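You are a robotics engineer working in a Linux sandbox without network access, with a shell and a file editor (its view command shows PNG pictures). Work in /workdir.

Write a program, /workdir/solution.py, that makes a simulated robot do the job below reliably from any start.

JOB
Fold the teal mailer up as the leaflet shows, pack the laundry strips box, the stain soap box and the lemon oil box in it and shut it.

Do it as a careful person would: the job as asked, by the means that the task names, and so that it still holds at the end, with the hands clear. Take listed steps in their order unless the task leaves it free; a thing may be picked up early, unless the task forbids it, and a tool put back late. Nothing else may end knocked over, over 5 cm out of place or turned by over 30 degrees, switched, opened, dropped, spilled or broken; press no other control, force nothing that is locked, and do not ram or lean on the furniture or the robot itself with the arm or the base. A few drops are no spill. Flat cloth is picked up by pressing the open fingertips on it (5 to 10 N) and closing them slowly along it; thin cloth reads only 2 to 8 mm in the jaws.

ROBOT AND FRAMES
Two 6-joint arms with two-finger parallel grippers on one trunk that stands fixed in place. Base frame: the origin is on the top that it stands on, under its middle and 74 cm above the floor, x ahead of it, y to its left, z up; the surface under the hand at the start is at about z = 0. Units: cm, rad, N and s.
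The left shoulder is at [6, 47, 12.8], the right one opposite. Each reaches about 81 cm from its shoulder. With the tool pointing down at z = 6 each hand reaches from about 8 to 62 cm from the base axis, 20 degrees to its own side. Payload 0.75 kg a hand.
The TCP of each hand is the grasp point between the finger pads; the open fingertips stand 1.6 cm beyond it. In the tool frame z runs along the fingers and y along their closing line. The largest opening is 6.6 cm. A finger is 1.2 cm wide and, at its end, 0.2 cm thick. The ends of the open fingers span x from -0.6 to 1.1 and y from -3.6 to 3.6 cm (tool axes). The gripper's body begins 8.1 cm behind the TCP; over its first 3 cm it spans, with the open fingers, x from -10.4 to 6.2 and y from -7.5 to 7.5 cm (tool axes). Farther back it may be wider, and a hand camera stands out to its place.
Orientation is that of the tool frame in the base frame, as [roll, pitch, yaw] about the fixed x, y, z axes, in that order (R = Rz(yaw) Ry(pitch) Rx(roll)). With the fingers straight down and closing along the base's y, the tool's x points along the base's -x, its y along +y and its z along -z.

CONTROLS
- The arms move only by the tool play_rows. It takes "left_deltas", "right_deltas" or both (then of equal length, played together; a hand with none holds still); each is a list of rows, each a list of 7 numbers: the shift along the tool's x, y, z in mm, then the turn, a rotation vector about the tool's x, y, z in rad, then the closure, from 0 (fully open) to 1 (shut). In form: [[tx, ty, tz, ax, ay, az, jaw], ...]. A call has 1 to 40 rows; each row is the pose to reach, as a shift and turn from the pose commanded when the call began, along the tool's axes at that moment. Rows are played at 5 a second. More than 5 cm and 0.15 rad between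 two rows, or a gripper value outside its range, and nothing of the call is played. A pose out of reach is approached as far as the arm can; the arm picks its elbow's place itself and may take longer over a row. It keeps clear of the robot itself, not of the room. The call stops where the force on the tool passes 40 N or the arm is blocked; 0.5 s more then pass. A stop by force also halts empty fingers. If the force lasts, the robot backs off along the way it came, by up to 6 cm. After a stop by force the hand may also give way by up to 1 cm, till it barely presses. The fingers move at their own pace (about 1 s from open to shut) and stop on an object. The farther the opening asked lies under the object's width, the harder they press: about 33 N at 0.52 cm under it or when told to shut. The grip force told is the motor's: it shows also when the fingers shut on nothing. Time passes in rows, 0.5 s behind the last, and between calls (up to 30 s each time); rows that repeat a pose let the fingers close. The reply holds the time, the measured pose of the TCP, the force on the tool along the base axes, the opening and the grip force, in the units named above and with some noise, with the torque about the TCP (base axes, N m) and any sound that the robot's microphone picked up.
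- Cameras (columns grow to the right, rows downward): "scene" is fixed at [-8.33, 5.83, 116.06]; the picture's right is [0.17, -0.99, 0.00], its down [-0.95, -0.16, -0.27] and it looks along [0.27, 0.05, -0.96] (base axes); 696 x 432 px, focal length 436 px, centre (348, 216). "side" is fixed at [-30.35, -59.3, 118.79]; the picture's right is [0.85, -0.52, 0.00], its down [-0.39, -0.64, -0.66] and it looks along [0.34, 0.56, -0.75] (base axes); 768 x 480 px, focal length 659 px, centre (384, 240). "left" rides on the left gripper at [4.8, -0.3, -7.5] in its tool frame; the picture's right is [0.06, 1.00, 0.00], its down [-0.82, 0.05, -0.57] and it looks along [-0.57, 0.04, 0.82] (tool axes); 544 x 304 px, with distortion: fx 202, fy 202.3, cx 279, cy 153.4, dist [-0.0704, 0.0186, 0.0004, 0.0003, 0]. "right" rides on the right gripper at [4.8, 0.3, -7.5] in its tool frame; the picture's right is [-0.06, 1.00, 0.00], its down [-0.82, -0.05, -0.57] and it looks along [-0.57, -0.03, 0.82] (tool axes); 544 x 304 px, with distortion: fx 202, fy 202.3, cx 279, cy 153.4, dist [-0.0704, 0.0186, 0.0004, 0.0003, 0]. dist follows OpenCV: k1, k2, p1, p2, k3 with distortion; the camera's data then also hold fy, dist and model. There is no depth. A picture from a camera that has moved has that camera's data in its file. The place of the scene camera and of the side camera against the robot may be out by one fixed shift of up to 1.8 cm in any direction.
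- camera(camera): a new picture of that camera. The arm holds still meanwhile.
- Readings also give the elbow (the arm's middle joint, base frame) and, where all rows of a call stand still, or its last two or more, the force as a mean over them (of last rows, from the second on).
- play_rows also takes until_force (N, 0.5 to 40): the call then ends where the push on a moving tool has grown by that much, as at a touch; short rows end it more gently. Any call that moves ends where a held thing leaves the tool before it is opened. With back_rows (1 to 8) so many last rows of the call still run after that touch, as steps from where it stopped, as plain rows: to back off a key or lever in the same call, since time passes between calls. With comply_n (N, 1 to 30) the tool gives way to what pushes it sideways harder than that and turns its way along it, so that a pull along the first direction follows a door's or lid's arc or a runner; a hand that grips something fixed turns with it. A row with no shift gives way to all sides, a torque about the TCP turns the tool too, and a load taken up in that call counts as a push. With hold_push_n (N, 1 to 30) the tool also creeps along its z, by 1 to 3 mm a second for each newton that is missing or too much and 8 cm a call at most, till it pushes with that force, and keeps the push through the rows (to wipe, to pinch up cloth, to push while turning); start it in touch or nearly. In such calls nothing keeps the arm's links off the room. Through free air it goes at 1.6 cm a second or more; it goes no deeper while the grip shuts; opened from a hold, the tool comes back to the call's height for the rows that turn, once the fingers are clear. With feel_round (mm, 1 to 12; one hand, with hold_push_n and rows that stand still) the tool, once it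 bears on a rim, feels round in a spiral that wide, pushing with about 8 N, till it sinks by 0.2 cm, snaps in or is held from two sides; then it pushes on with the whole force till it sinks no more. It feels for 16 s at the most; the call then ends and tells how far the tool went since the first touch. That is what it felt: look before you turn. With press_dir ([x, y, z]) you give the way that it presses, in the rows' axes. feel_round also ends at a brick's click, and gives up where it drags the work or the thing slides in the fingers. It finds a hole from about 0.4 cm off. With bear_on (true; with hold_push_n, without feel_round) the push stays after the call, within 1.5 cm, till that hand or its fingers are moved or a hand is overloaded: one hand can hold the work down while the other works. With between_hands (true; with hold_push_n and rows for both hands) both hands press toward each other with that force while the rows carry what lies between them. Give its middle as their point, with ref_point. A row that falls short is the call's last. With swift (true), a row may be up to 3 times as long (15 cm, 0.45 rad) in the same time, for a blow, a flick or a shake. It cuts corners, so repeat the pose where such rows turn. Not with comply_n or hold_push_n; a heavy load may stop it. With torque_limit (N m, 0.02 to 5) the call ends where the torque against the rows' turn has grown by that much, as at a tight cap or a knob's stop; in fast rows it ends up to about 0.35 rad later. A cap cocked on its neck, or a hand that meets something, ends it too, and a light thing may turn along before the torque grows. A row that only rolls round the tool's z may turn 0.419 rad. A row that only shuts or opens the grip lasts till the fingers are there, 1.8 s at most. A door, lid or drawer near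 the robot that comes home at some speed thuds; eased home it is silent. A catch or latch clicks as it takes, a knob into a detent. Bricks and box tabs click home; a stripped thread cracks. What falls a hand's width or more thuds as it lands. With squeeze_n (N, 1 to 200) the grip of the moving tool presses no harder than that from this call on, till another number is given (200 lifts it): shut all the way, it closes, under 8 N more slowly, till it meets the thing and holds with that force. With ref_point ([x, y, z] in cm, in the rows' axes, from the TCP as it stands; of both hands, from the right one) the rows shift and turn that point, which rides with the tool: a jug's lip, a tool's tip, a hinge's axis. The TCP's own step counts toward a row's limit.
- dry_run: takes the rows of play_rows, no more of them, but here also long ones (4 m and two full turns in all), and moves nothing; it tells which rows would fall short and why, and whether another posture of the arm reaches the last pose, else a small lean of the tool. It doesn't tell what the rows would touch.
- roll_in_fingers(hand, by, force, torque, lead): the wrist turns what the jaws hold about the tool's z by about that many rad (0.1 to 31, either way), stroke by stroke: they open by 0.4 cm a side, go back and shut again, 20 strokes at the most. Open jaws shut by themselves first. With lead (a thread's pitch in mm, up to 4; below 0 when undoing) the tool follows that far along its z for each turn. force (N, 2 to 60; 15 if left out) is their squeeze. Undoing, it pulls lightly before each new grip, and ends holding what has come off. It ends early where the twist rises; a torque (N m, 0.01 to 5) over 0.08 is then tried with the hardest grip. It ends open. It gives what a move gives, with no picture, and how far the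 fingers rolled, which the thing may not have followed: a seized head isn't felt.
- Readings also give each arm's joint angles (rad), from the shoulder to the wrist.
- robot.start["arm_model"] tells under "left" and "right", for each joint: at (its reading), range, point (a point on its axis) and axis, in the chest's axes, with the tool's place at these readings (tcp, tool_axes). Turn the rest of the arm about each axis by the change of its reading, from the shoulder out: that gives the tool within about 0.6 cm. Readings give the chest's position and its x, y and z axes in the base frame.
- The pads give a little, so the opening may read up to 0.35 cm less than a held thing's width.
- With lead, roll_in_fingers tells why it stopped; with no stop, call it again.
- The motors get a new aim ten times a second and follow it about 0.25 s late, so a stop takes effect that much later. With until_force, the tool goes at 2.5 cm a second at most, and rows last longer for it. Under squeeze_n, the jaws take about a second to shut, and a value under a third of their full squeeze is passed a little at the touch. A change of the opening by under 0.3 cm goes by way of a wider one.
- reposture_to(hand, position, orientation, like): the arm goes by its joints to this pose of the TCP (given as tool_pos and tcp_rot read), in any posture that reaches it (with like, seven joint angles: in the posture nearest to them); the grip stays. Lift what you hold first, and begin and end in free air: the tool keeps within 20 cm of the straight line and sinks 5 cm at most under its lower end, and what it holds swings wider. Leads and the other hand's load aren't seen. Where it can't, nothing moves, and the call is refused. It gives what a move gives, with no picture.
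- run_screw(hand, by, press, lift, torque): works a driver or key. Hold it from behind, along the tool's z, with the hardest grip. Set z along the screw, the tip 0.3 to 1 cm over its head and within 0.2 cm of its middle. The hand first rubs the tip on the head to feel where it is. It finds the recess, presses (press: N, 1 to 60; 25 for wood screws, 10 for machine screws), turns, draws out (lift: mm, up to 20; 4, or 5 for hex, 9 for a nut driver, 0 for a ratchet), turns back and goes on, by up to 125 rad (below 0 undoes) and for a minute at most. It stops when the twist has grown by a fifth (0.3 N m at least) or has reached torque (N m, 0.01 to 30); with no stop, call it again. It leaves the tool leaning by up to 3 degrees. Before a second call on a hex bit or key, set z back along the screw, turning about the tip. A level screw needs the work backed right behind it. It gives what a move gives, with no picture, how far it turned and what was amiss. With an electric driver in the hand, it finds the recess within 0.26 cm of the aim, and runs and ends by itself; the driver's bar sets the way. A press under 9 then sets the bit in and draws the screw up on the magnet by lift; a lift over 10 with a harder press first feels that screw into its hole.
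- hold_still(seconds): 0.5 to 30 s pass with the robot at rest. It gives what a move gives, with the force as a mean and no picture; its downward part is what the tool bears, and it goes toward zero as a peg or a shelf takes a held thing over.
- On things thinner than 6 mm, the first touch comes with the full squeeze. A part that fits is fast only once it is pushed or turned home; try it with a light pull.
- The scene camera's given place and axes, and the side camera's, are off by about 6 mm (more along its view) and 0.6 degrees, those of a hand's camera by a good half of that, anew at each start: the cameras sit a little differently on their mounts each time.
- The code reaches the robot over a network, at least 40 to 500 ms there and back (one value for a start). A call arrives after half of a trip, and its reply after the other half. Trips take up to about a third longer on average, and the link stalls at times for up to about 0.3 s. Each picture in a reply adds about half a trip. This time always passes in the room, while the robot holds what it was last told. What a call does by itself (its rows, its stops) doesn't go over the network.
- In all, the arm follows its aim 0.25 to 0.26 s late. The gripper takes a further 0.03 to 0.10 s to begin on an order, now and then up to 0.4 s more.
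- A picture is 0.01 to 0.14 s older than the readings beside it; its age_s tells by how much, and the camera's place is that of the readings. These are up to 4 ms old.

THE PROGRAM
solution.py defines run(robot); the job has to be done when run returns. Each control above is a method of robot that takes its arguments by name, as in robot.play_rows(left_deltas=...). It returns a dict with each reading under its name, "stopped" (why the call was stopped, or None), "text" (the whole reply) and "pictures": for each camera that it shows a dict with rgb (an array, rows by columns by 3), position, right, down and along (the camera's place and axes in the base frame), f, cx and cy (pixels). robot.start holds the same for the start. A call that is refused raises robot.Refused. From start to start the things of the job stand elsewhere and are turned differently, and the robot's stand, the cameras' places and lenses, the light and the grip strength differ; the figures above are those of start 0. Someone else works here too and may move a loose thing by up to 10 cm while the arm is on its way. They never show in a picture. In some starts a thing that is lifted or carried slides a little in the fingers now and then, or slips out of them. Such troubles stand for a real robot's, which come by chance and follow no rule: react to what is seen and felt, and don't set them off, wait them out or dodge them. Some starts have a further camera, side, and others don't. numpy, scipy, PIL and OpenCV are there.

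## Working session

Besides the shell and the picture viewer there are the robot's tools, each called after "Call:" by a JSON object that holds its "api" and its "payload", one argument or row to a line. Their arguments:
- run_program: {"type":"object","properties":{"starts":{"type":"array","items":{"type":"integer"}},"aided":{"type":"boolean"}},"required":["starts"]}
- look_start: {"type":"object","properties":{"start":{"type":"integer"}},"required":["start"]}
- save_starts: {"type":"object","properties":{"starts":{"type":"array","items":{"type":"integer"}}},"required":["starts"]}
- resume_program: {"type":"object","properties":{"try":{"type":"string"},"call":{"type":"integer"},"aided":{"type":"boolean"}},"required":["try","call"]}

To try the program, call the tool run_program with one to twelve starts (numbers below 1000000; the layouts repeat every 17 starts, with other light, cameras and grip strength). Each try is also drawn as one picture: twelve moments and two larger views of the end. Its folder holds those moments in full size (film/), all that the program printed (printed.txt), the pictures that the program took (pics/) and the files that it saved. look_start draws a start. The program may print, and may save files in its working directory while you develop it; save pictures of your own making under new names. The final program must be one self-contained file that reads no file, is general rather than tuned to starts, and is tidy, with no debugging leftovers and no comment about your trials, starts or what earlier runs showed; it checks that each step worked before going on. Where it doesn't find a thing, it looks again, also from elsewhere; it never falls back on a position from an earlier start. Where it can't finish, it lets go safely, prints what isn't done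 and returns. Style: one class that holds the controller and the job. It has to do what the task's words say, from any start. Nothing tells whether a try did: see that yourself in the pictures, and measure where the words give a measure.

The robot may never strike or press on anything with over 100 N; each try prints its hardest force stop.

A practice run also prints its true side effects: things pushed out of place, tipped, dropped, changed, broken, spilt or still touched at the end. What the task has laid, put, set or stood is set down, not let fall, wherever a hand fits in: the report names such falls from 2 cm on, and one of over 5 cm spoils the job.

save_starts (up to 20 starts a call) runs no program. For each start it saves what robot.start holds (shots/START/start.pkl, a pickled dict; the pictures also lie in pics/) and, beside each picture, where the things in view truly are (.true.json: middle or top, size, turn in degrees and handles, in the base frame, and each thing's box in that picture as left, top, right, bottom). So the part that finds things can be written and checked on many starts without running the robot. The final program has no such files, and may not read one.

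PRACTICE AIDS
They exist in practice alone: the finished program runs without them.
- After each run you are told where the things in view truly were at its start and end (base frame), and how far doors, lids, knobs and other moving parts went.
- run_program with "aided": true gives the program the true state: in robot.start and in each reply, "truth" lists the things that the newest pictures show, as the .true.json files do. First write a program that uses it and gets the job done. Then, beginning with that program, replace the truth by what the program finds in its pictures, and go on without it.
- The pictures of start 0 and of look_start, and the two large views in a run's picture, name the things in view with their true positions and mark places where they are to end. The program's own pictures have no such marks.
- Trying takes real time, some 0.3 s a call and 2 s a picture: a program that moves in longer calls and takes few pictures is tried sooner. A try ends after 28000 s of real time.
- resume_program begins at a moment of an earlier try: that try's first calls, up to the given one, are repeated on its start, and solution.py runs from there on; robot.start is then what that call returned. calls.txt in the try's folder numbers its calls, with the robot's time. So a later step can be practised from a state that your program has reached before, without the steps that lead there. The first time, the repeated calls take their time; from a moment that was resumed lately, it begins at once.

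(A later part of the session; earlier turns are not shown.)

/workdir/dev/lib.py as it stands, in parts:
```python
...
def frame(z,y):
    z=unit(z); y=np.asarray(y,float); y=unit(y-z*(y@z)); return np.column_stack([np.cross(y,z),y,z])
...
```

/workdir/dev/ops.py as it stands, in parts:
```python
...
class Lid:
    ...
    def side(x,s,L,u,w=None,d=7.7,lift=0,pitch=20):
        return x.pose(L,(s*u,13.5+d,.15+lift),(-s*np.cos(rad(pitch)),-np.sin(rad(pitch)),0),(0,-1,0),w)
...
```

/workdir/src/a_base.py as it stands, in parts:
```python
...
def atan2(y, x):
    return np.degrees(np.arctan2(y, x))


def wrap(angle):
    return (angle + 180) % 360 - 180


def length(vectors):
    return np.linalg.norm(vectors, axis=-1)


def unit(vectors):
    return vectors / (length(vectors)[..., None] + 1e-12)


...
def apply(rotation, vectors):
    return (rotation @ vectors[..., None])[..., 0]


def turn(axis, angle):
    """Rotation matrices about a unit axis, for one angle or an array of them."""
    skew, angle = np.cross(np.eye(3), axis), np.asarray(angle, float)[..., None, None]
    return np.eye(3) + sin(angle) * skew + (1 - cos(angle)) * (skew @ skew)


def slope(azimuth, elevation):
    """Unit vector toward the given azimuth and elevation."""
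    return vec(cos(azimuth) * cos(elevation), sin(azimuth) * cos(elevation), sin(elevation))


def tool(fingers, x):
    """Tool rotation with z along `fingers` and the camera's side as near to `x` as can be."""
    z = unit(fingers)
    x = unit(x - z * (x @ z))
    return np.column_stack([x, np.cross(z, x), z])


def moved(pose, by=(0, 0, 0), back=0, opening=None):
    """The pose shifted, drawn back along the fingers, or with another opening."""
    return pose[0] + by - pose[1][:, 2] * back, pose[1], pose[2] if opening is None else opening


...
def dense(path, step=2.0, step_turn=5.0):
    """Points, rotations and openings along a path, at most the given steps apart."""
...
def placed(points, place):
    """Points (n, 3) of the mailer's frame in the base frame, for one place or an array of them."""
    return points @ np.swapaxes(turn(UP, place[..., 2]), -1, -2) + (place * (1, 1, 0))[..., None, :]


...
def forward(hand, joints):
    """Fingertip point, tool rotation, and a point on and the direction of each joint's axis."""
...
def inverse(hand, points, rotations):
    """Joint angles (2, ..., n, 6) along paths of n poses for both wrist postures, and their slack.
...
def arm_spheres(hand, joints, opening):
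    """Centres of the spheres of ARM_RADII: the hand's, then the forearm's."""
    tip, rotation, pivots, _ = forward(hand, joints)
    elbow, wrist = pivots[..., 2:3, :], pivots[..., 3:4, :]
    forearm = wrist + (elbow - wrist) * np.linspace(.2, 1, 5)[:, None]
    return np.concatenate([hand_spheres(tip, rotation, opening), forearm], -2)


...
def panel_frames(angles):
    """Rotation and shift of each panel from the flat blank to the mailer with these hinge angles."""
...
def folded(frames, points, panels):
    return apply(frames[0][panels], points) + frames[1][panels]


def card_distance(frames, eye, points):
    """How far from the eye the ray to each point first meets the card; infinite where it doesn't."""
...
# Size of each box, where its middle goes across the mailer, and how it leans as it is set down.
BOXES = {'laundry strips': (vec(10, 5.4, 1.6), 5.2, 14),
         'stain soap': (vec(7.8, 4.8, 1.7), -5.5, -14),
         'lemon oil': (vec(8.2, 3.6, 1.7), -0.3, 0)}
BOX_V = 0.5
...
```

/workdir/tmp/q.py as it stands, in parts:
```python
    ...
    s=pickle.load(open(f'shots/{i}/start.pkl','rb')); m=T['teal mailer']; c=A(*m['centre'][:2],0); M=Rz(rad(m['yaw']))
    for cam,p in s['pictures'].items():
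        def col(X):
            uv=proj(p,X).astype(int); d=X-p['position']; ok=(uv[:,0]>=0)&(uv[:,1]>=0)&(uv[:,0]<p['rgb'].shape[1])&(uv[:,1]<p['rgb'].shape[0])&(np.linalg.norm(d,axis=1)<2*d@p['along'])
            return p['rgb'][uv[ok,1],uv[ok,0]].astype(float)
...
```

```bash
cd /workdir && cat > src/b_arms.py <<'E'


class MailerJob:
    """Controller and job.

    A step that is interrupted or doesn't take is let go of, looked at and tried again
    (InterruptedError); one that can't be done ends the job (RuntimeError).
    """

    def __init__(self, robot):
        self.robot, self.reading = robot, robot.start
        self.random = np.random.default_rng(0)
        self.errors = np.zeros(len(ERROR_SPREAD))
        self.certainty = np.diag(ERROR_SPREAD ** -2.)
        self.aim = {hand: self.joints(hand) for hand in HANDS}
        self.opening = {hand: self.width(hand) for hand in HANDS}
        self.last_way = {hand: np.zeros(6) for hand in HANDS}
        self.sent = {}               # TCP pose last commanded
        self.watching = {}           # place of the mailer that a parked hand looks at
        self.engaged = []            # hands that are at or in the work
        self.clicked = False
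        self.place = np.zeros(3)
        self.angle = dict.fromkeys(HINGES, 0.)
        self.latched = []            # sides whose wall is finished
        self.boxes = {}              # name: x, y, yaw, height of the top
        self.packed = {}             # name: u, v, yaw in the mailer
        self.survey_views = []
        self.room = None             # distance from everything else on the table
        self.stations = None

    # ------------------------------------------------------------------------------- moving an arm

    def call(self, control, **arguments):
        self.reading = getattr(self.robot, control)(**arguments)
        self.clicked |= 'click' in str(self.reading.get('heard'))
        short = any('out of reach' in key for key in self.reading)
        return self.reading.get('stopped') or ('a pose was out of reach' if short else None)

    def width(self, hand):
        return self.reading[hand + '_grip_width']

    def offsets(self, hand):
        return self.errors[ERRORS_OF[hand]][:6]

    def joints(self, hand):
        """The arm's true joint angles."""
        read = np.degrees(np.delete(self.reading[hand + '_joint angles'], 2))
        return read * JOINT_SIGN[hand] + self.offsets(hand)

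    def pose(self, hand):
        """The pose that the hand was last sent to."""
        return *forward(hand, self.aim[hand])[:2], self.opening[hand]

    def command(self, hand, joints, push=0):
        """TCP poses to send so that the soft arm truly passes these joint angles, pushing down."""
        tip, rotation, pivots, axes = forward(hand, joints)

        def torque(point, force):
            return dot(axes, np.cross(point[:, None] - pivots, -UP)) * force / 100

        weight = (torque(pivots[:, 1:3].mean(1), 7.8) * (1, 1, 0, 0, 0, 0)
                  + torque(pivots[:, 2:4].mean(1), 6.9) * (1, 1, 1, 0, 0, 0)
                  + torque(tip + rotation @ vec(-.8, 0, -13.6), 8.8))
        ways = []
        for row in joints:
            self.last_way[hand] = np.clip(self.last_way[hand] + (row - self.aim[hand]) / .17, -1, 1)
            self.aim[hand] = row
            ways.append(self.last_way[hand])
        tip, rotation, _, _ = forward(hand, (
            joints - self.offsets(hand) - SAG_PER_WEIGHT * weight + GIVE_PER_PUSH * torque(tip, push)
            + ways * (FRICTION + FRICTION_PER_WEIGHT * abs(weight))))
        return tip - TCP_TO_TIP * rotation[..., 2], rotation

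    def reposture(self, hand, joints, splits=2):
        """Moves straight in joint space, in halves where the robot won't do it at once."""
        start = self.aim[hand]
        (point,), (rotation,) = self.command(hand, joints[None])
        try:
            stopped = self.call('reposture_to', hand=hand, position=point.tolist(),
                                orientation=Rotation.from_matrix(rotation).as_euler('xyz').tolist(),
                                like=np.insert(np.radians(joints * JOINT_SIGN[hand]), 2, 0).tolist())
        except self.robot.Refused as refusal:
            self.aim[hand] = start
            if not splits:
                raise InterruptedError(str(refusal)) from refusal
            half = (start + joints) / 2
            half[4] = np.copysign(max(abs(half[4]), 18), half[4])
            self.reposture(hand, half, splits - 1)
            self.reposture(hand, joints, splits - 1)
            return
        self.sent[hand] = point, rotation
        if stopped:
            self.aim[hand] = self.joints(hand)
            raise InterruptedError(stopped)

    def follow(self, hand, path, push=0, step=1.5, fragile=False):
        """Runs a path of the base frame, pressing down with `push` newtons where it touches.

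        Card that slips from the fingers is no reason to stop, unless the load is `fragile`.
        """
        self.watching.pop(hand, None)
        points, rotations, openings = (part[1:] for part in dense([self.pose(hand)] + path, step, 4.5))
        joints = min(inverse(hand, points, rotations)[0], key=lambda way: length(way[0] - self.aim[hand]))
        for first in range(0, len(joints), 32):
            rows = slice(first, first + 32)
            (origin, axes), (shifts, turns) = self.sent[hand], self.command(hand, joints[rows], push)
            deltas = np.c_[(shifts - origin) @ axes * 10, Rotation.from_matrix(axes.T @ turns).as_rotvec(),
                           np.clip(1 - openings[rows] / WIDE, 0, 1)]
            stopped = self.call('play_rows', **{hand + '_deltas': deltas.tolist()})
            self.sent[hand], self.opening[hand] = (shifts[-1], turns[-1]), openings[rows][-1]
            if stopped:
                row = re.search(r'row (\d+)', stopped)
                reached = min(first + int(row.group(1)), len(joints)) - 1 if row else first
                self.opening[hand] = openings[reached]
                if fragile or 'left the tool' not in stopped or OTHER[hand] + ' hand' in stopped:
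                    raise InterruptedError(stopped)
                self.reposture(hand, self.joints(hand))
                self.follow(hand, list(zip(points, rotations, openings))[reached:], push, step)
                return

    def work(self, hand, path, **manner):
        """Runs a path of the mailer's frame."""
        self.follow(hand, self.on_table(path), **manner)

    def on_table(self, path, place=None):
        place = self.place if place is None else place
        return [(placed(point[None], place)[0], turn(UP, place[2]) @ rotation, opening)
                for point, rotation, opening in path]

    def jaws(self, hand, opening, squeeze=200):
        row = [0.] * 6 + [float(np.clip(1 - opening / WIDE, 0, 1))]
        stopped = self.call('play_rows', **{hand + '_deltas': [row, row]}, squeeze_n=squeeze)
        self.opening[hand] = min(opening, WIDE)
        if stopped and 'left the tool' not in stopped:
            raise InterruptedError(stopped)
        if stopped:
            self.reposture(hand, self.aim[hand])

    def withdraw(self, hand, distance=8):
        """Stops pressing, lets go of whatever is in the jaws and draws the fingers out."""
        if self.width(hand) > self.opening[hand] + .1:
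            self.follow(hand, [self.pose(hand)])
            self.jaws(hand, self.width(hand) + 3)
        pose = moved(self.pose(hand), .5 * UP)
        self.follow(hand, [pose, moved(pose, back=distance)], step=2.5)
        self.engaged.remove(hand)

    def let_go(self):
        """After a mishap: takes the hands out from wherever they have got to."""
        for hand in self.engaged[::-1]:
            for _ in range(3):
                try:
                    self.reposture(hand, self.joints(hand))
                    self.withdraw(hand)
                    break
                except InterruptedError as snag:
                    print(f'The {hand} hand met something on its way out: {snag}')
        self.engaged = []
        self.watching = {}

    # ------------------------------------------------------------------------- keeping out of harm

    def card(self, angles=None, without=()):
        """Points all over the mailer in its own frame, optionally with other hinge angles."""
        points = folded(panel_frames({**self.angle, **(angles or {})}), CARD, CARD_PANEL)
        return points[~np.isin(CARD_PANEL, [NAMES.index(name) for name in without])]

    def room_at(self, points):
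        cells = np.clip(np.rint((points - ROOM_CORNER) / CELL).astype(int), 0, np.subtract(ROOM_CELLS, 1))
        return self.room[cells[..., 0], cells[..., 1], cells[..., 2]]

    def clearance(self, hand, opening):
        """Function that tells how far the arm at given joint angles stays from all it could hit."""
        card = cKDTree(placed(self.card(), self.place))
        other = arm_spheres(OTHER[hand], self.aim[OTHER[hand]], self.opening[OTHER[hand]])

        def gap(joints):
            centres = arm_spheres(hand, joints, opening)
            apart = (length(centres[..., None, :] - other) - ARM_RADII).min(-1) - 1
            room = self.room_at(centres)
            room[..., -3:] = np.inf                      # the elbow is always over the arm's own foot
            nearest = np.minimum.reduce([card.query(centres)[0] - .3, apart, room, centres[..., 2] - 1])
            return (nearest - ARM_RADII).min(-1)
        return gap

    def transit(self, hand, goal, opening=None, margin=2.5):
        """Takes the arm through free air to the given joint angles."""
        start, opening = self.aim[hand], self.opening[hand] if opening is None else opening
        gap = self.clearance(hand, max(opening, self.opening[hand], self.width(hand)))

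        def safety(way):
            joints = np.concatenate([np.linspace(a, b, int(abs(b - a).max() / 5) + 8)
                                     for a, b in zip(way, way[1:])])
            gaps, travel = gap(joints), np.r_[0, np.cumsum(length(np.diff(forward(hand, joints)[0], axis=0)))]
            from_ends = np.minimum(gaps[0] + .25 * travel, gaps[-1] + .25 * (travel[-1] - travel)) - .4
            return (gaps - np.minimum(from_ends, margin)).min()

        def detour(point, spread):
            via = point + spread * (self.random.normal(0, (12, 10, 12, 12, 12, 20)) - (0, 14, 0, 0, 0, 0))
            via[4] = np.copysign(max(abs(via[4]), 18), via[4])
            return np.clip(via, JOINT_LOW + 5, JOINT_HIGH - 5)

        best = safety([start, goal]), [start, goal]
        for spread in np.linspace(.4, 2, 150):
            if best[0] >= 0:
                break
            shares = ([.5], [.15], [.85], [0, 1], [.1, .5, .9])[self.random.integers(5)]
            way = [start, *(detour(start + (goal - start) * share, spread) for share in shares), goal]
            best = max(best, (safety(way), way), key=lambda option: option[0])
        self.watching.pop(hand, None)
        for joints in best[1][1:]:
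            self.reposture(hand, joints)
        if abs(opening - self.opening[hand]) > .05:
            self.jaws(hand, opening)
        return best[0]

    def posture(self, hand, path):
        """Joint angles along a path of the base frame, in the better wrist posture, and their slack."""
        joints, slack = inverse(hand, *dense(path)[:2])
        slack = slack.min(-1)
        better = np.argmax(np.minimum(slack, 15) - .005 * length(joints[:, 0] - self.aim[hand]))
        return joints[better], slack[better]

    def approach(self, hand, stages):
        """Brings the hand to the first pose of these stages, so that it can run them all."""
        path = self.on_table(sum(stages, []))
        self.transit(hand, self.posture(hand, path)[0][0], path[0][2])
E
cat > src/c_eyes.py <<'E'

    # ------------------------------------------------------------------------------------ pictures

    def shoot(self, camera):
        """A new picture, with the layers that the searches read."""
        picture = self.robot.camera(camera=camera)['pictures'][camera]
        red, green, blue = cv2.split(cv2.GaussianBlur(picture['rgb'].astype(np.float32), (0, 0), .6))
        cyan = (green + blue) / 2 - red
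        teal = (cyan - 1.5 * np.maximum(blue - green - 6, 0)) / (green + 12)
        hue = np.log(np.dstack([red + 4, blue + 4]) / (green[..., None] + 4))
        warm = (abs(hue - (.06, -.22)).max(-1) < .13) & (green > 50)
        light = np.median(green[warm]) if warm.any() else 140
        not_robot = (green > .6 * light) | ((teal < -.08) & (green > 35))
        view = {'camera': camera, 'picture': picture, 'teal': teal, 'cyan': cyan, 'hue': hue, 'warm': warm,
                'light': green / light, 'open': not_robot.astype(np.float32),
                'evidence': np.where(teal > .22, .5, -1.5 * not_robot),
                'read': self.joints(camera) - self.offsets(camera) if camera in HANDS else None}
        view['stand'] = self.camera_stand(view, self.errors)
        return view

    @staticmethod
    def camera_stand(view, errors):
        """True position and axes of a view's camera, given the robot's errors."""
        picture, camera = view['picture'], view['camera']
        eye, axes = vec(*picture['position']), np.column_stack([picture[k] for k in ('right', 'down', 'along')])
        error = errors[ERRORS_OF[camera]]
        twist = turn(unit(error[-3:]), length(error[-3:]))
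        if camera == 'scene':
            return eye + error[:3], twist @ axes
        (read_tip, tip), (read, rotation), _, _ = forward(camera, view['read'] + np.outer((0, 1), error[:6]))
        return tip + rotation @ ((eye - read_tip) @ read + error[6:9]), rotation @ twist @ read.T @ axes

    @staticmethod
    def pixels(view, points, stand=None):
        """Column and row at which points of the base frame show; far off the picture if they don't."""
        picture, (eye, axes) = view['picture'], stand or view['stand']
        x, y, depth = np.moveaxis((points - eye) @ axes, -1, 0)
        x, y = x / np.maximum(depth, .1), y / np.maximum(depth, .1)
        k1, k2, p1, p2, _ = picture.get('dist', np.zeros(5))
        square = np.minimum(x * x + y * y, 4)
        scale = 1 + k1 * square + k2 * square ** 2
        column = picture['f'] * (x * scale + 2 * p1 * x * y + p2 * (square + 2 * x * x))
        row = picture.get('fy', picture['f']) * (y * scale + 2 * p2 * x * y + p1 * (square + 2 * y * y))
        pixels = np.stack([column + picture['cx'] - .5, row + picture['cy'] - .5], -1)
        return np.where(((depth > 1) & (square < 4))[..., None], pixels, -999.)

    @staticmethod
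    def sample(layer, pixels, order=1):
        """Values of a picture's layer; 0 off the picture."""
        return ndimage.map_coordinates(layer, [pixels[..., 1], pixels[..., 0]], order=order, output=float)

    # ------------------------------------------------------------------ finding the mailer in them

    def locate(self, views, span, span_yaw, unsure=()):
        """Coarse search round the present place; tells which share of the model then lies on teal."""
        loose = []
        for name in HINGES:
            if name in unsure or PANELS[name][0] in loose:
                loose.append(name)
        points = self.card(without=loose)
        points = points[self.random.permutation(len(points))[:260]]
        for step, count, reach, reach_yaw in ((2, 90, span, span_yaw), (.6, 260, 2.4, 6)):
            shifts = np.linspace(-reach, reach, 2 * int(reach / step) + 1)
            yaws = np.linspace(-reach_yaw, reach_yaw, 2 * int(reach_yaw / step / 3) + 1)
            changes = vec(*product(shifts, shifts, yaws))
            scores = np.concatenate([
                sum(self.sample(view['evidence'], self.pixels(view, placed(points[:count], places)), 0)
                    for view in views).mean(-1)
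                for places in np.array_split(self.place + changes, len(changes) // 4000 + 1)])
            cost = .02 * np.tanh(length(changes * (1, 1, .3)) / 3)
            self.place = self.place + changes[np.argmax(scores - cost)]
        evidence = np.concatenate([self.sample(view['evidence'], self.pixels(view, placed(points, self.place)), 0)
                                   for view in views])
        return (evidence > 0).sum() / max((evidence != 0).sum(), 80)

    def expected_edges(self, view, frames):
        """Edges of the model that this view should show.

        They are steps from teal to the background, or lines: brown cut edges with teal behind them.
        Gives their points on the flat blank, panels, which are lines, pixels and outward directions.
        """
        eye = (view['stand'][0] - self.place * (1, 1, 0)) @ turn(UP, self.place[2])
        points, rotations = folded(frames, EDGE, EDGE_PANEL), frames[0][EDGE_PANEL]
        outward, sight = apply(rotations, EDGE_NORMAL), unit(points - eye)
        facing, tangent = dot(sight, rotations[..., 2]), np.cross(outward, rotations[..., 2])
        across = unit(np.cross(tangent, sight))
        across *= np.where(dot(across, outward) < 0, -1, 1)[:, None]
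        probes = np.r_[points - .5 * outward, points + .55 * across, points + across]
        inner, *beyond = card_distance(frames, eye, probes).reshape(3, -1)
        visible = inner > length(points - .5 * outward - eye) - .2
        step = visible & np.isinf(beyond).all(0) & (abs(facing) > .2)
        line = (visible & EDGE_IS_CUT & (dot(sight, outward) < -.4) & np.isfinite(beyond).all(0)
                & (np.min(beyond, 0) > length(points - eye) + 1))
        chosen = step | line
        flat = (EDGE - np.outer(step * np.sign(facing) * MID, UP))[chosen]
        points = folded(frames, flat, EDGE_PANEL[chosen])
        pixel, onward, aside = self.pixels(view, placed(
            points + .05 * np.stack([0 * points, tangent[chosen], across[chosen]]), self.place))
        normal = unit((onward - pixel)[:, ::-1] * (1, -1))
        normal *= np.sign(dot(normal, aside - pixel))[:, None]
        return flat, EDGE_PANEL[chosen], line[chosen], pixel, normal

    def support(self, views, angles):
        """How well the views bear out the edges of a mailer with these hinge angles."""
        frames, total = panel_frames({**self.angle, **angles}), 0
        for view in views:
            _, _, line, pixel, normal = self.expected_edges(view, frames)
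            profile = pixel + vec(-2.5, -1, 0, 1, 2.5)[:, None, None] * normal
            teal, clear = self.sample(view['teal'], profile), self.sample(view['open'], profile)
            dip = 2 * (np.minimum(teal[0], teal[4]) - teal[1:4].min(0))
            drop = (teal[0] - teal[4]) * clear[4]
            on_card = teal[0] > .22
            hidden = np.where(on_card, (teal[4] < .22) & (clear[4] < .5), clear[0] < .5)
            total += np.where(on_card, np.clip(np.where(line, dip, drop), 0, .35) - .08, -.3)[~hidden].sum()
        return total

    def match_edges(self, view, frames, reach):
        """The expected edges that are found within `reach` cm, with where they truly are."""
        flat, panels, line, pixel, normal = self.expected_edges(view, frames)
        scale = view['picture']['f'] / length(placed(folded(frames, flat, panels), self.place) - view['stand'][0])
        limit = np.clip(reach * scale, 2, 30)[:, None]
        offsets = np.arange(-3, 2 * limit.max(initial=2) + 3.6, .5) - np.ceil(limit.max(initial=2))
        profile = pixel[:, None] + offsets[:, None] * normal[:, None]
        teal, cyan, clear = (np.lib.stride_tricks.sliding_window_view(self.sample(view[layer], profile), 13, 1)
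                             for layer in ('teal', 'cyan', 'open'))
        middle = offsets[6:-6]
        drop = (teal[..., 5] - teal[..., 7]) * (teal[..., 12] < .12) * (clear[..., 12] > .9)
        dip = (np.minimum(teal[..., 0], teal[..., 12]) - teal[..., 6]) * (teal[..., 12] > .28)
        strength = np.where(line[:, None], dip - .03, drop) * (teal[..., 0] > .28) * (abs(middle) <= limit)
        rows, best = np.arange(len(flat)), np.argmax(strength * (1 - .4 * abs(middle) / limit), 1)
        teal, cyan = teal[rows, best], cyan[rows, best]
        share = np.clip((cyan - cyan[:, 12:]) / np.maximum(cyan[:, :1] - cyan[:, 12:], 1), 0, 1)
        depth = np.maximum(np.minimum(teal[:, :1], teal[:, 12:]) - teal, 1e-6)
        fine = np.where(line, depth @ np.linspace(-3, 3, 13) / depth.sum(1), .5 * share[:, 1:12].sum(1) - 2.75)
        found = strength[rows, best] > .04
        matches = (flat, panels, pixel + (middle[best] + fine)[:, None] * normal,
                   normal / np.hypot(.6, .1 * scale)[:, None])
        return [part[found] for part in matches]

    def fit(self, views, reaches=(1.2, .7, .5), learn=False):
        """Fits the model's edges to the views: its place and hinges, or its place and the robot's errors."""
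        state = prior = np.r_[self.place, self.errors if learn else list(self.angle.values())]
        firmness = np.diag(np.r_[.05, .05, .005, np.full(len(state) - 3, 5. ** -2)])
        if learn:
            firmness[3:, 3:] = self.certainty

        def misfit(values):
            frames = panel_frames(self.angle if learn else dict(zip(HINGES, values[3:])))
            return np.concatenate([
                dot(self.pixels(view, placed(folded(frames, flat, panels), values[:3]),
                                self.camera_stand(view, values[3:]) if learn else None) - pixel, normal)
                for view, (flat, panels, pixel, normal) in zip(views, matches)])

        for reach in reaches:
            matches = [self.match_edges(view, panel_frames(self.angle), reach) for view in views]
            start, base = state, misfit(state)
            slopes = np.column_stack([(misfit(state + nudge) - base) / .01 for nudge in .01 * np.eye(len(state))])
            slopes[abs(slopes).max(1) > 500] = 0
            for _ in range(8):
                residual = base + slopes @ (state - start)
                weighted = slopes.T / 6 / (1 + (residual / max(1, 1.5 * reach)) ** 2)
                information = weighted @ slopes + firmness
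                state = state - np.linalg.solve(information, weighted @ residual + firmness @ (state - prior))
            self.place = state[:3]
            if learn:
                self.errors = state[3:]
                for view in views:
                    view['stand'] = self.camera_stand(view, self.errors)
            else:
                self.angle = dict(zip(HINGES, state[3:]))
        if learn:
            self.certainty = np.linalg.inv(np.linalg.inv(information)[3:, 3:])
        return len(residual), np.median(abs(residual)) if len(residual) else np.inf

    def track(self, views, unsure=()):
        """Updates the model. `unsure` holds lists of options for the hinges that may have moved."""
        names = {name for options in unsure for name in options[0]}
        before = self.place
        if self.locate(views, 4, 12, names) < .85:
            self.place = before
            if self.locate(views, 16, 66, names) < .6:
                raise InterruptedError('the mailer is not to be seen')
        for _ in range(2 if unsure else 0):
            for options in unsure:
                self.angle.update(max(options, key=lambda angles: self.support(views, angles)))
            self.fit(views, (1.2, .7))
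        self.fit(views)

    @staticmethod
    def between(hinge, low, high):
        """Options for one hinge, in steps that move its far edge by a few pixels."""
        return [{hinge: angle} for angle in np.arange(low, high, 1.5 if hinge in ('back', 'lid') else 3.5)]

    def viewpoints(self, hand, target, distances=(34, 41), elevations=(40, 50, 62), rolls=(0, -45, 45)):
        """Reachable, safe postures from which the hand's camera sees the target, and their settings."""
        settings = vec(*product(range(0, 360, 15), elevations, distances, rolls))
        toward = np.array([slope(azimuth, elevation) for azimuth, elevation, _, _ in settings])
        rotations = np.array([tool(-out, -UP) @ turn(UP, roll) @ tool(SIGHT, U).T
                              for out, roll in zip(toward, settings[:, 3])])
        tips = target + toward * settings[:, 2:3] - rotations @ CAMERA_AT
        joints, slack = inverse(hand, tips[:, None], rotations[:, None])
        joints, slack = joints[0, :, 0], slack[0, :, 0]
        gaps = self.clearance(hand, WIDE)(joints)
        worth = np.minimum(slack / 10, gaps / 4)
        good = worth >= min(1, worth.max() - .2)
        return joints[good], settings[good]

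    def park(self, hand):
        """Puts the hand out of the way, where it sees into the mailer from its own side."""
        if hand in self.watching and length((self.watching[hand] - self.place) * (1, 1, .2)) < 5:
            return
        card = placed(self.card(), self.place)
        target = (card.mean(0) + self.place * (1, 1, 0)) / 2
        joints, settings = self.viewpoints(hand, target)
        azimuth, elevation, distance, roll = settings.T
        shoulder = atan2(*(SHOULDER[hand] - target)[1::-1])
        cost = ((wrap(azimuth - shoulder) / 40) ** 2 + (wrap(azimuth - self.place[2] + 90) / 70) ** 2
                + abs(elevation - 50) / 20 + distance / 20 + abs(roll) / 60)
        self.transit(hand, joints[np.argmin(cost)], WIDE)
        self.watching[hand] = self.place

    def look(self, *unsure):
        """Parks the free hands and measures the mailer."""
        for hand in HANDS:
            if hand not in self.engaged:
                self.park(hand)
        self.track([self.shoot(camera) for camera in ('scene', *HANDS)], unsure)

    def glance(self):
        """Measures the mailer from where the hands are; it must still be about where it was."""
        before = self.place
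        self.track([self.shoot(camera) for camera in ('scene', *HANDS)])
        if length((self.place - before) * (1, 1, .25)) > 2.5:
            raise InterruptedError('the mailer has moved')

    # ---------------------------------------------------------------- taking stock at the beginning

    def find_blank(self):
        """Finds the flat blank, from other postures of the arms too if they hide it."""
        for swing in (0, 25, -25):
            for hand in HANDS if swing else ():
                self.reposture(hand, self.aim[hand] + vec(swing * np.sign(SHOULDER[hand][1]), -8, 0, 0, 0, 0))
            views = [self.shoot(camera) for camera in (('scene', *HANDS) if swing else ('scene',))]
            self.place = vec(10, 0, 0)
            if self.locate(views, 44, 180) > .85:
                return views[0]
        raise RuntimeError('the mailer was not found')

    def calibrate(self, count, reaches):
        """Measures the errors of the arms and cameras on the flat blank, seen from many postures."""
        for _ in range(3):
            views, before = [self.shoot('scene')], (self.errors, self.certainty)
            self.locate(views, 12, 30)
            place = self.place
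            for hand in HANDS:
                target = placed(vec(0, 4, 0)[None], self.place)[0]
                joints, _ = self.viewpoints(hand, target, (30, 38), (45, 60, 78), range(-180, 180, 45))
                chosen = [joints[np.argmin(length(joints - self.aim[hand]))]]
                while len(chosen) < count:
                    chosen.append(joints[np.argmax(cdist(joints, chosen, w=(4, 2, 2, 1, 2, .3)).min(1))])
                for posture in sorted(chosen, key=lambda row: row[5]):
                    self.transit(hand, posture, WIDE, 4)
                    views.append(self.shoot(hand))
                self.park(hand)
                views += [self.shoot(hand), self.shoot('scene')]
            self.locate(views[-1:], 12, 30)
            if length((self.place - place) * (1, 1, .3)) < 1.5:
                matches, misfit = self.fit(views, reaches, learn=True)
                if matches > 400 and misfit < .8:
                    self.note_bare_table(views)
                    return
            self.errors, self.certainty = before
        raise RuntimeError('the cameras could not be calibrated on the blank')

    def note_bare_table(self, views):
        """Keeps for each view where it shows nothing but the table and the flat blank."""
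        for view in views:
            hue = cv2.GaussianBlur(view['hue'], (0, 0), 1.2)
            near = self.pixels(view, placed((EDGE + 2 * EDGE_NORMAL)[EDGE_IS_CUT] * (1, 1, 0), self.place))
            near = np.rint(near[self.sample(view['warm'], near, 0) > 0]).astype(int)
            if len(near) > 20:
                table = np.median(hue[near[:, 1], near[:, 0]], axis=0)
                bare = (length(hue - table) < .055) & (view['light'] > .4)
                blank = self.pixels(view, placed(CARD, self.place)).clip(-1e4, 1e4)
                if abs(blank).max() < 990:
                    over_blank = cv2.fillConvexPoly(np.zeros(bare.shape, np.uint8), cv2.convexHull(np.int32(blank)), 1)
                    bare |= ndimage.binary_dilation((view['teal'] > .22) & (over_blank > 0), iterations=4)
                self.survey_views.append((view, ndimage.binary_erosion(bare, iterations=2)))

    def map_room(self, trusted=True):
        """Carves the free space out of the room along the lines of sight to the bare table.

        An untrusted map rests on one picture; what is black in it, as the arms are, counts as low.
        """
        cells = ROOM_CORNER + CELL * np.stack(np.indices(ROOM_CELLS), -1)
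        free = np.zeros(ROOM_CELLS, bool)
        for view, bare in self.survey_views:
            view['stand'] = self.camera_stand(view, self.errors)
            pixels = self.pixels(view, cells)
            free |= self.sample(bare, pixels, 0) > 0
            if not trusted:
                black = ndimage.binary_dilation((view['light'] < .7) & ~view['warm'], iterations=4)
                free |= (self.sample(black, pixels, 0) > 0) & (cells[..., 2] > 10)
        height = ndimage.median_filter((np.cumsum(free, 2) == 0).sum(2), 3)
        solid = np.arange(ROOM_CELLS[2]) < height[..., None]
        solid |= length(cells[..., :2]) < np.where(cells[..., 2] < 8, 5.5, 3.5)
        for shoulder in SHOULDER.values():
            solid |= (length((cells - shoulder)[..., :2]) < 10) & (cells[..., 2] < 6)
        self.room = CELL * (ndimage.distance_transform_edt(~solid) - ndimage.distance_transform_edt(solid)
                            + solid - .5)

    # --------------------------------------------------------------------------- finding the boxes

    def box_layer(self, view, name):
        """1 where the picture has the box's colour, -1 where it hasn't."""
        table = np.median(view['hue'][view['warm']], axis=0) if view['warm'].any() else vec(.06, -.21)
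        red, blue = np.moveaxis(view['hue'] - table, -1, 0)
        likeness = {'laundry strips': np.minimum((blue - .42) / .1, (-red - .2) / .1),
                    'lemon oil': np.minimum((-blue - .4) / .15, (view['light'] - .45) / .1),
                    'stain soap': np.minimum.reduce([(blue - red - .1) / .04, (red + .35) / .1,
                                                     (.3 - blue) / .05, (view['light'] - .8) / .15])}
        return np.clip(likeness[name], -1, 1)

    def find_box(self, name, views, centre, span, step, floors):
        """Best match of the box's top within `span` of `centre`: (x, y, yaw, top), and its score."""
        size, layers = BOXES[name][0], [self.box_layer(view, name) for view in views]
        band, half = max(.45, 2 * step), int(8 / step)
        grid = np.stack(np.meshgrid(*[np.arange(-int(span / step) - half, int(span / step) + half + 1) * step] * 2), -1)
        stamp = np.stack(np.meshgrid(*[np.arange(-half, half + 1) * step] * 2), -1)
        best = -np.inf, None
        for floor in floors:
            points = np.dstack([grid + centre[:2], np.full(grid.shape[:2], floor + size[2])])
            seen = np.float32(np.mean([self.sample(layer, self.pixels(view, points))
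                                       for view, layer in zip(views, layers)], axis=0))

            def match(yaw):
                beyond = (abs(stamp @ turn(UP, yaw)[:2, :2]) - size[:2] / 2).max(-1)
                inner = np.clip(-beyond / step, 0, 1) * (.15 + np.exp(-(beyond / band) ** 2))
                outer = np.clip(beyond / step, 0, 1) * np.exp(-(beyond / band) ** 2)
                kernel = np.float32(inner / inner.sum() - outer / outer.sum()) / 2
                _, score, _, (column, row) = cv2.minMaxLoc(cv2.matchTemplate(seen, kernel, cv2.TM_CCORR))
                return score, (*points[row + half, column + half, :2], yaw, floor + size[2])

            yaw = max(map(match, range(0, 180, 6)))[1][2]
            best = max(best, *map(match, yaw + np.arange(-4, 4.1, .5)), key=lambda option: option[0])
        return vec(*best[1]), best[0]
E
```

```text
(no output)
```

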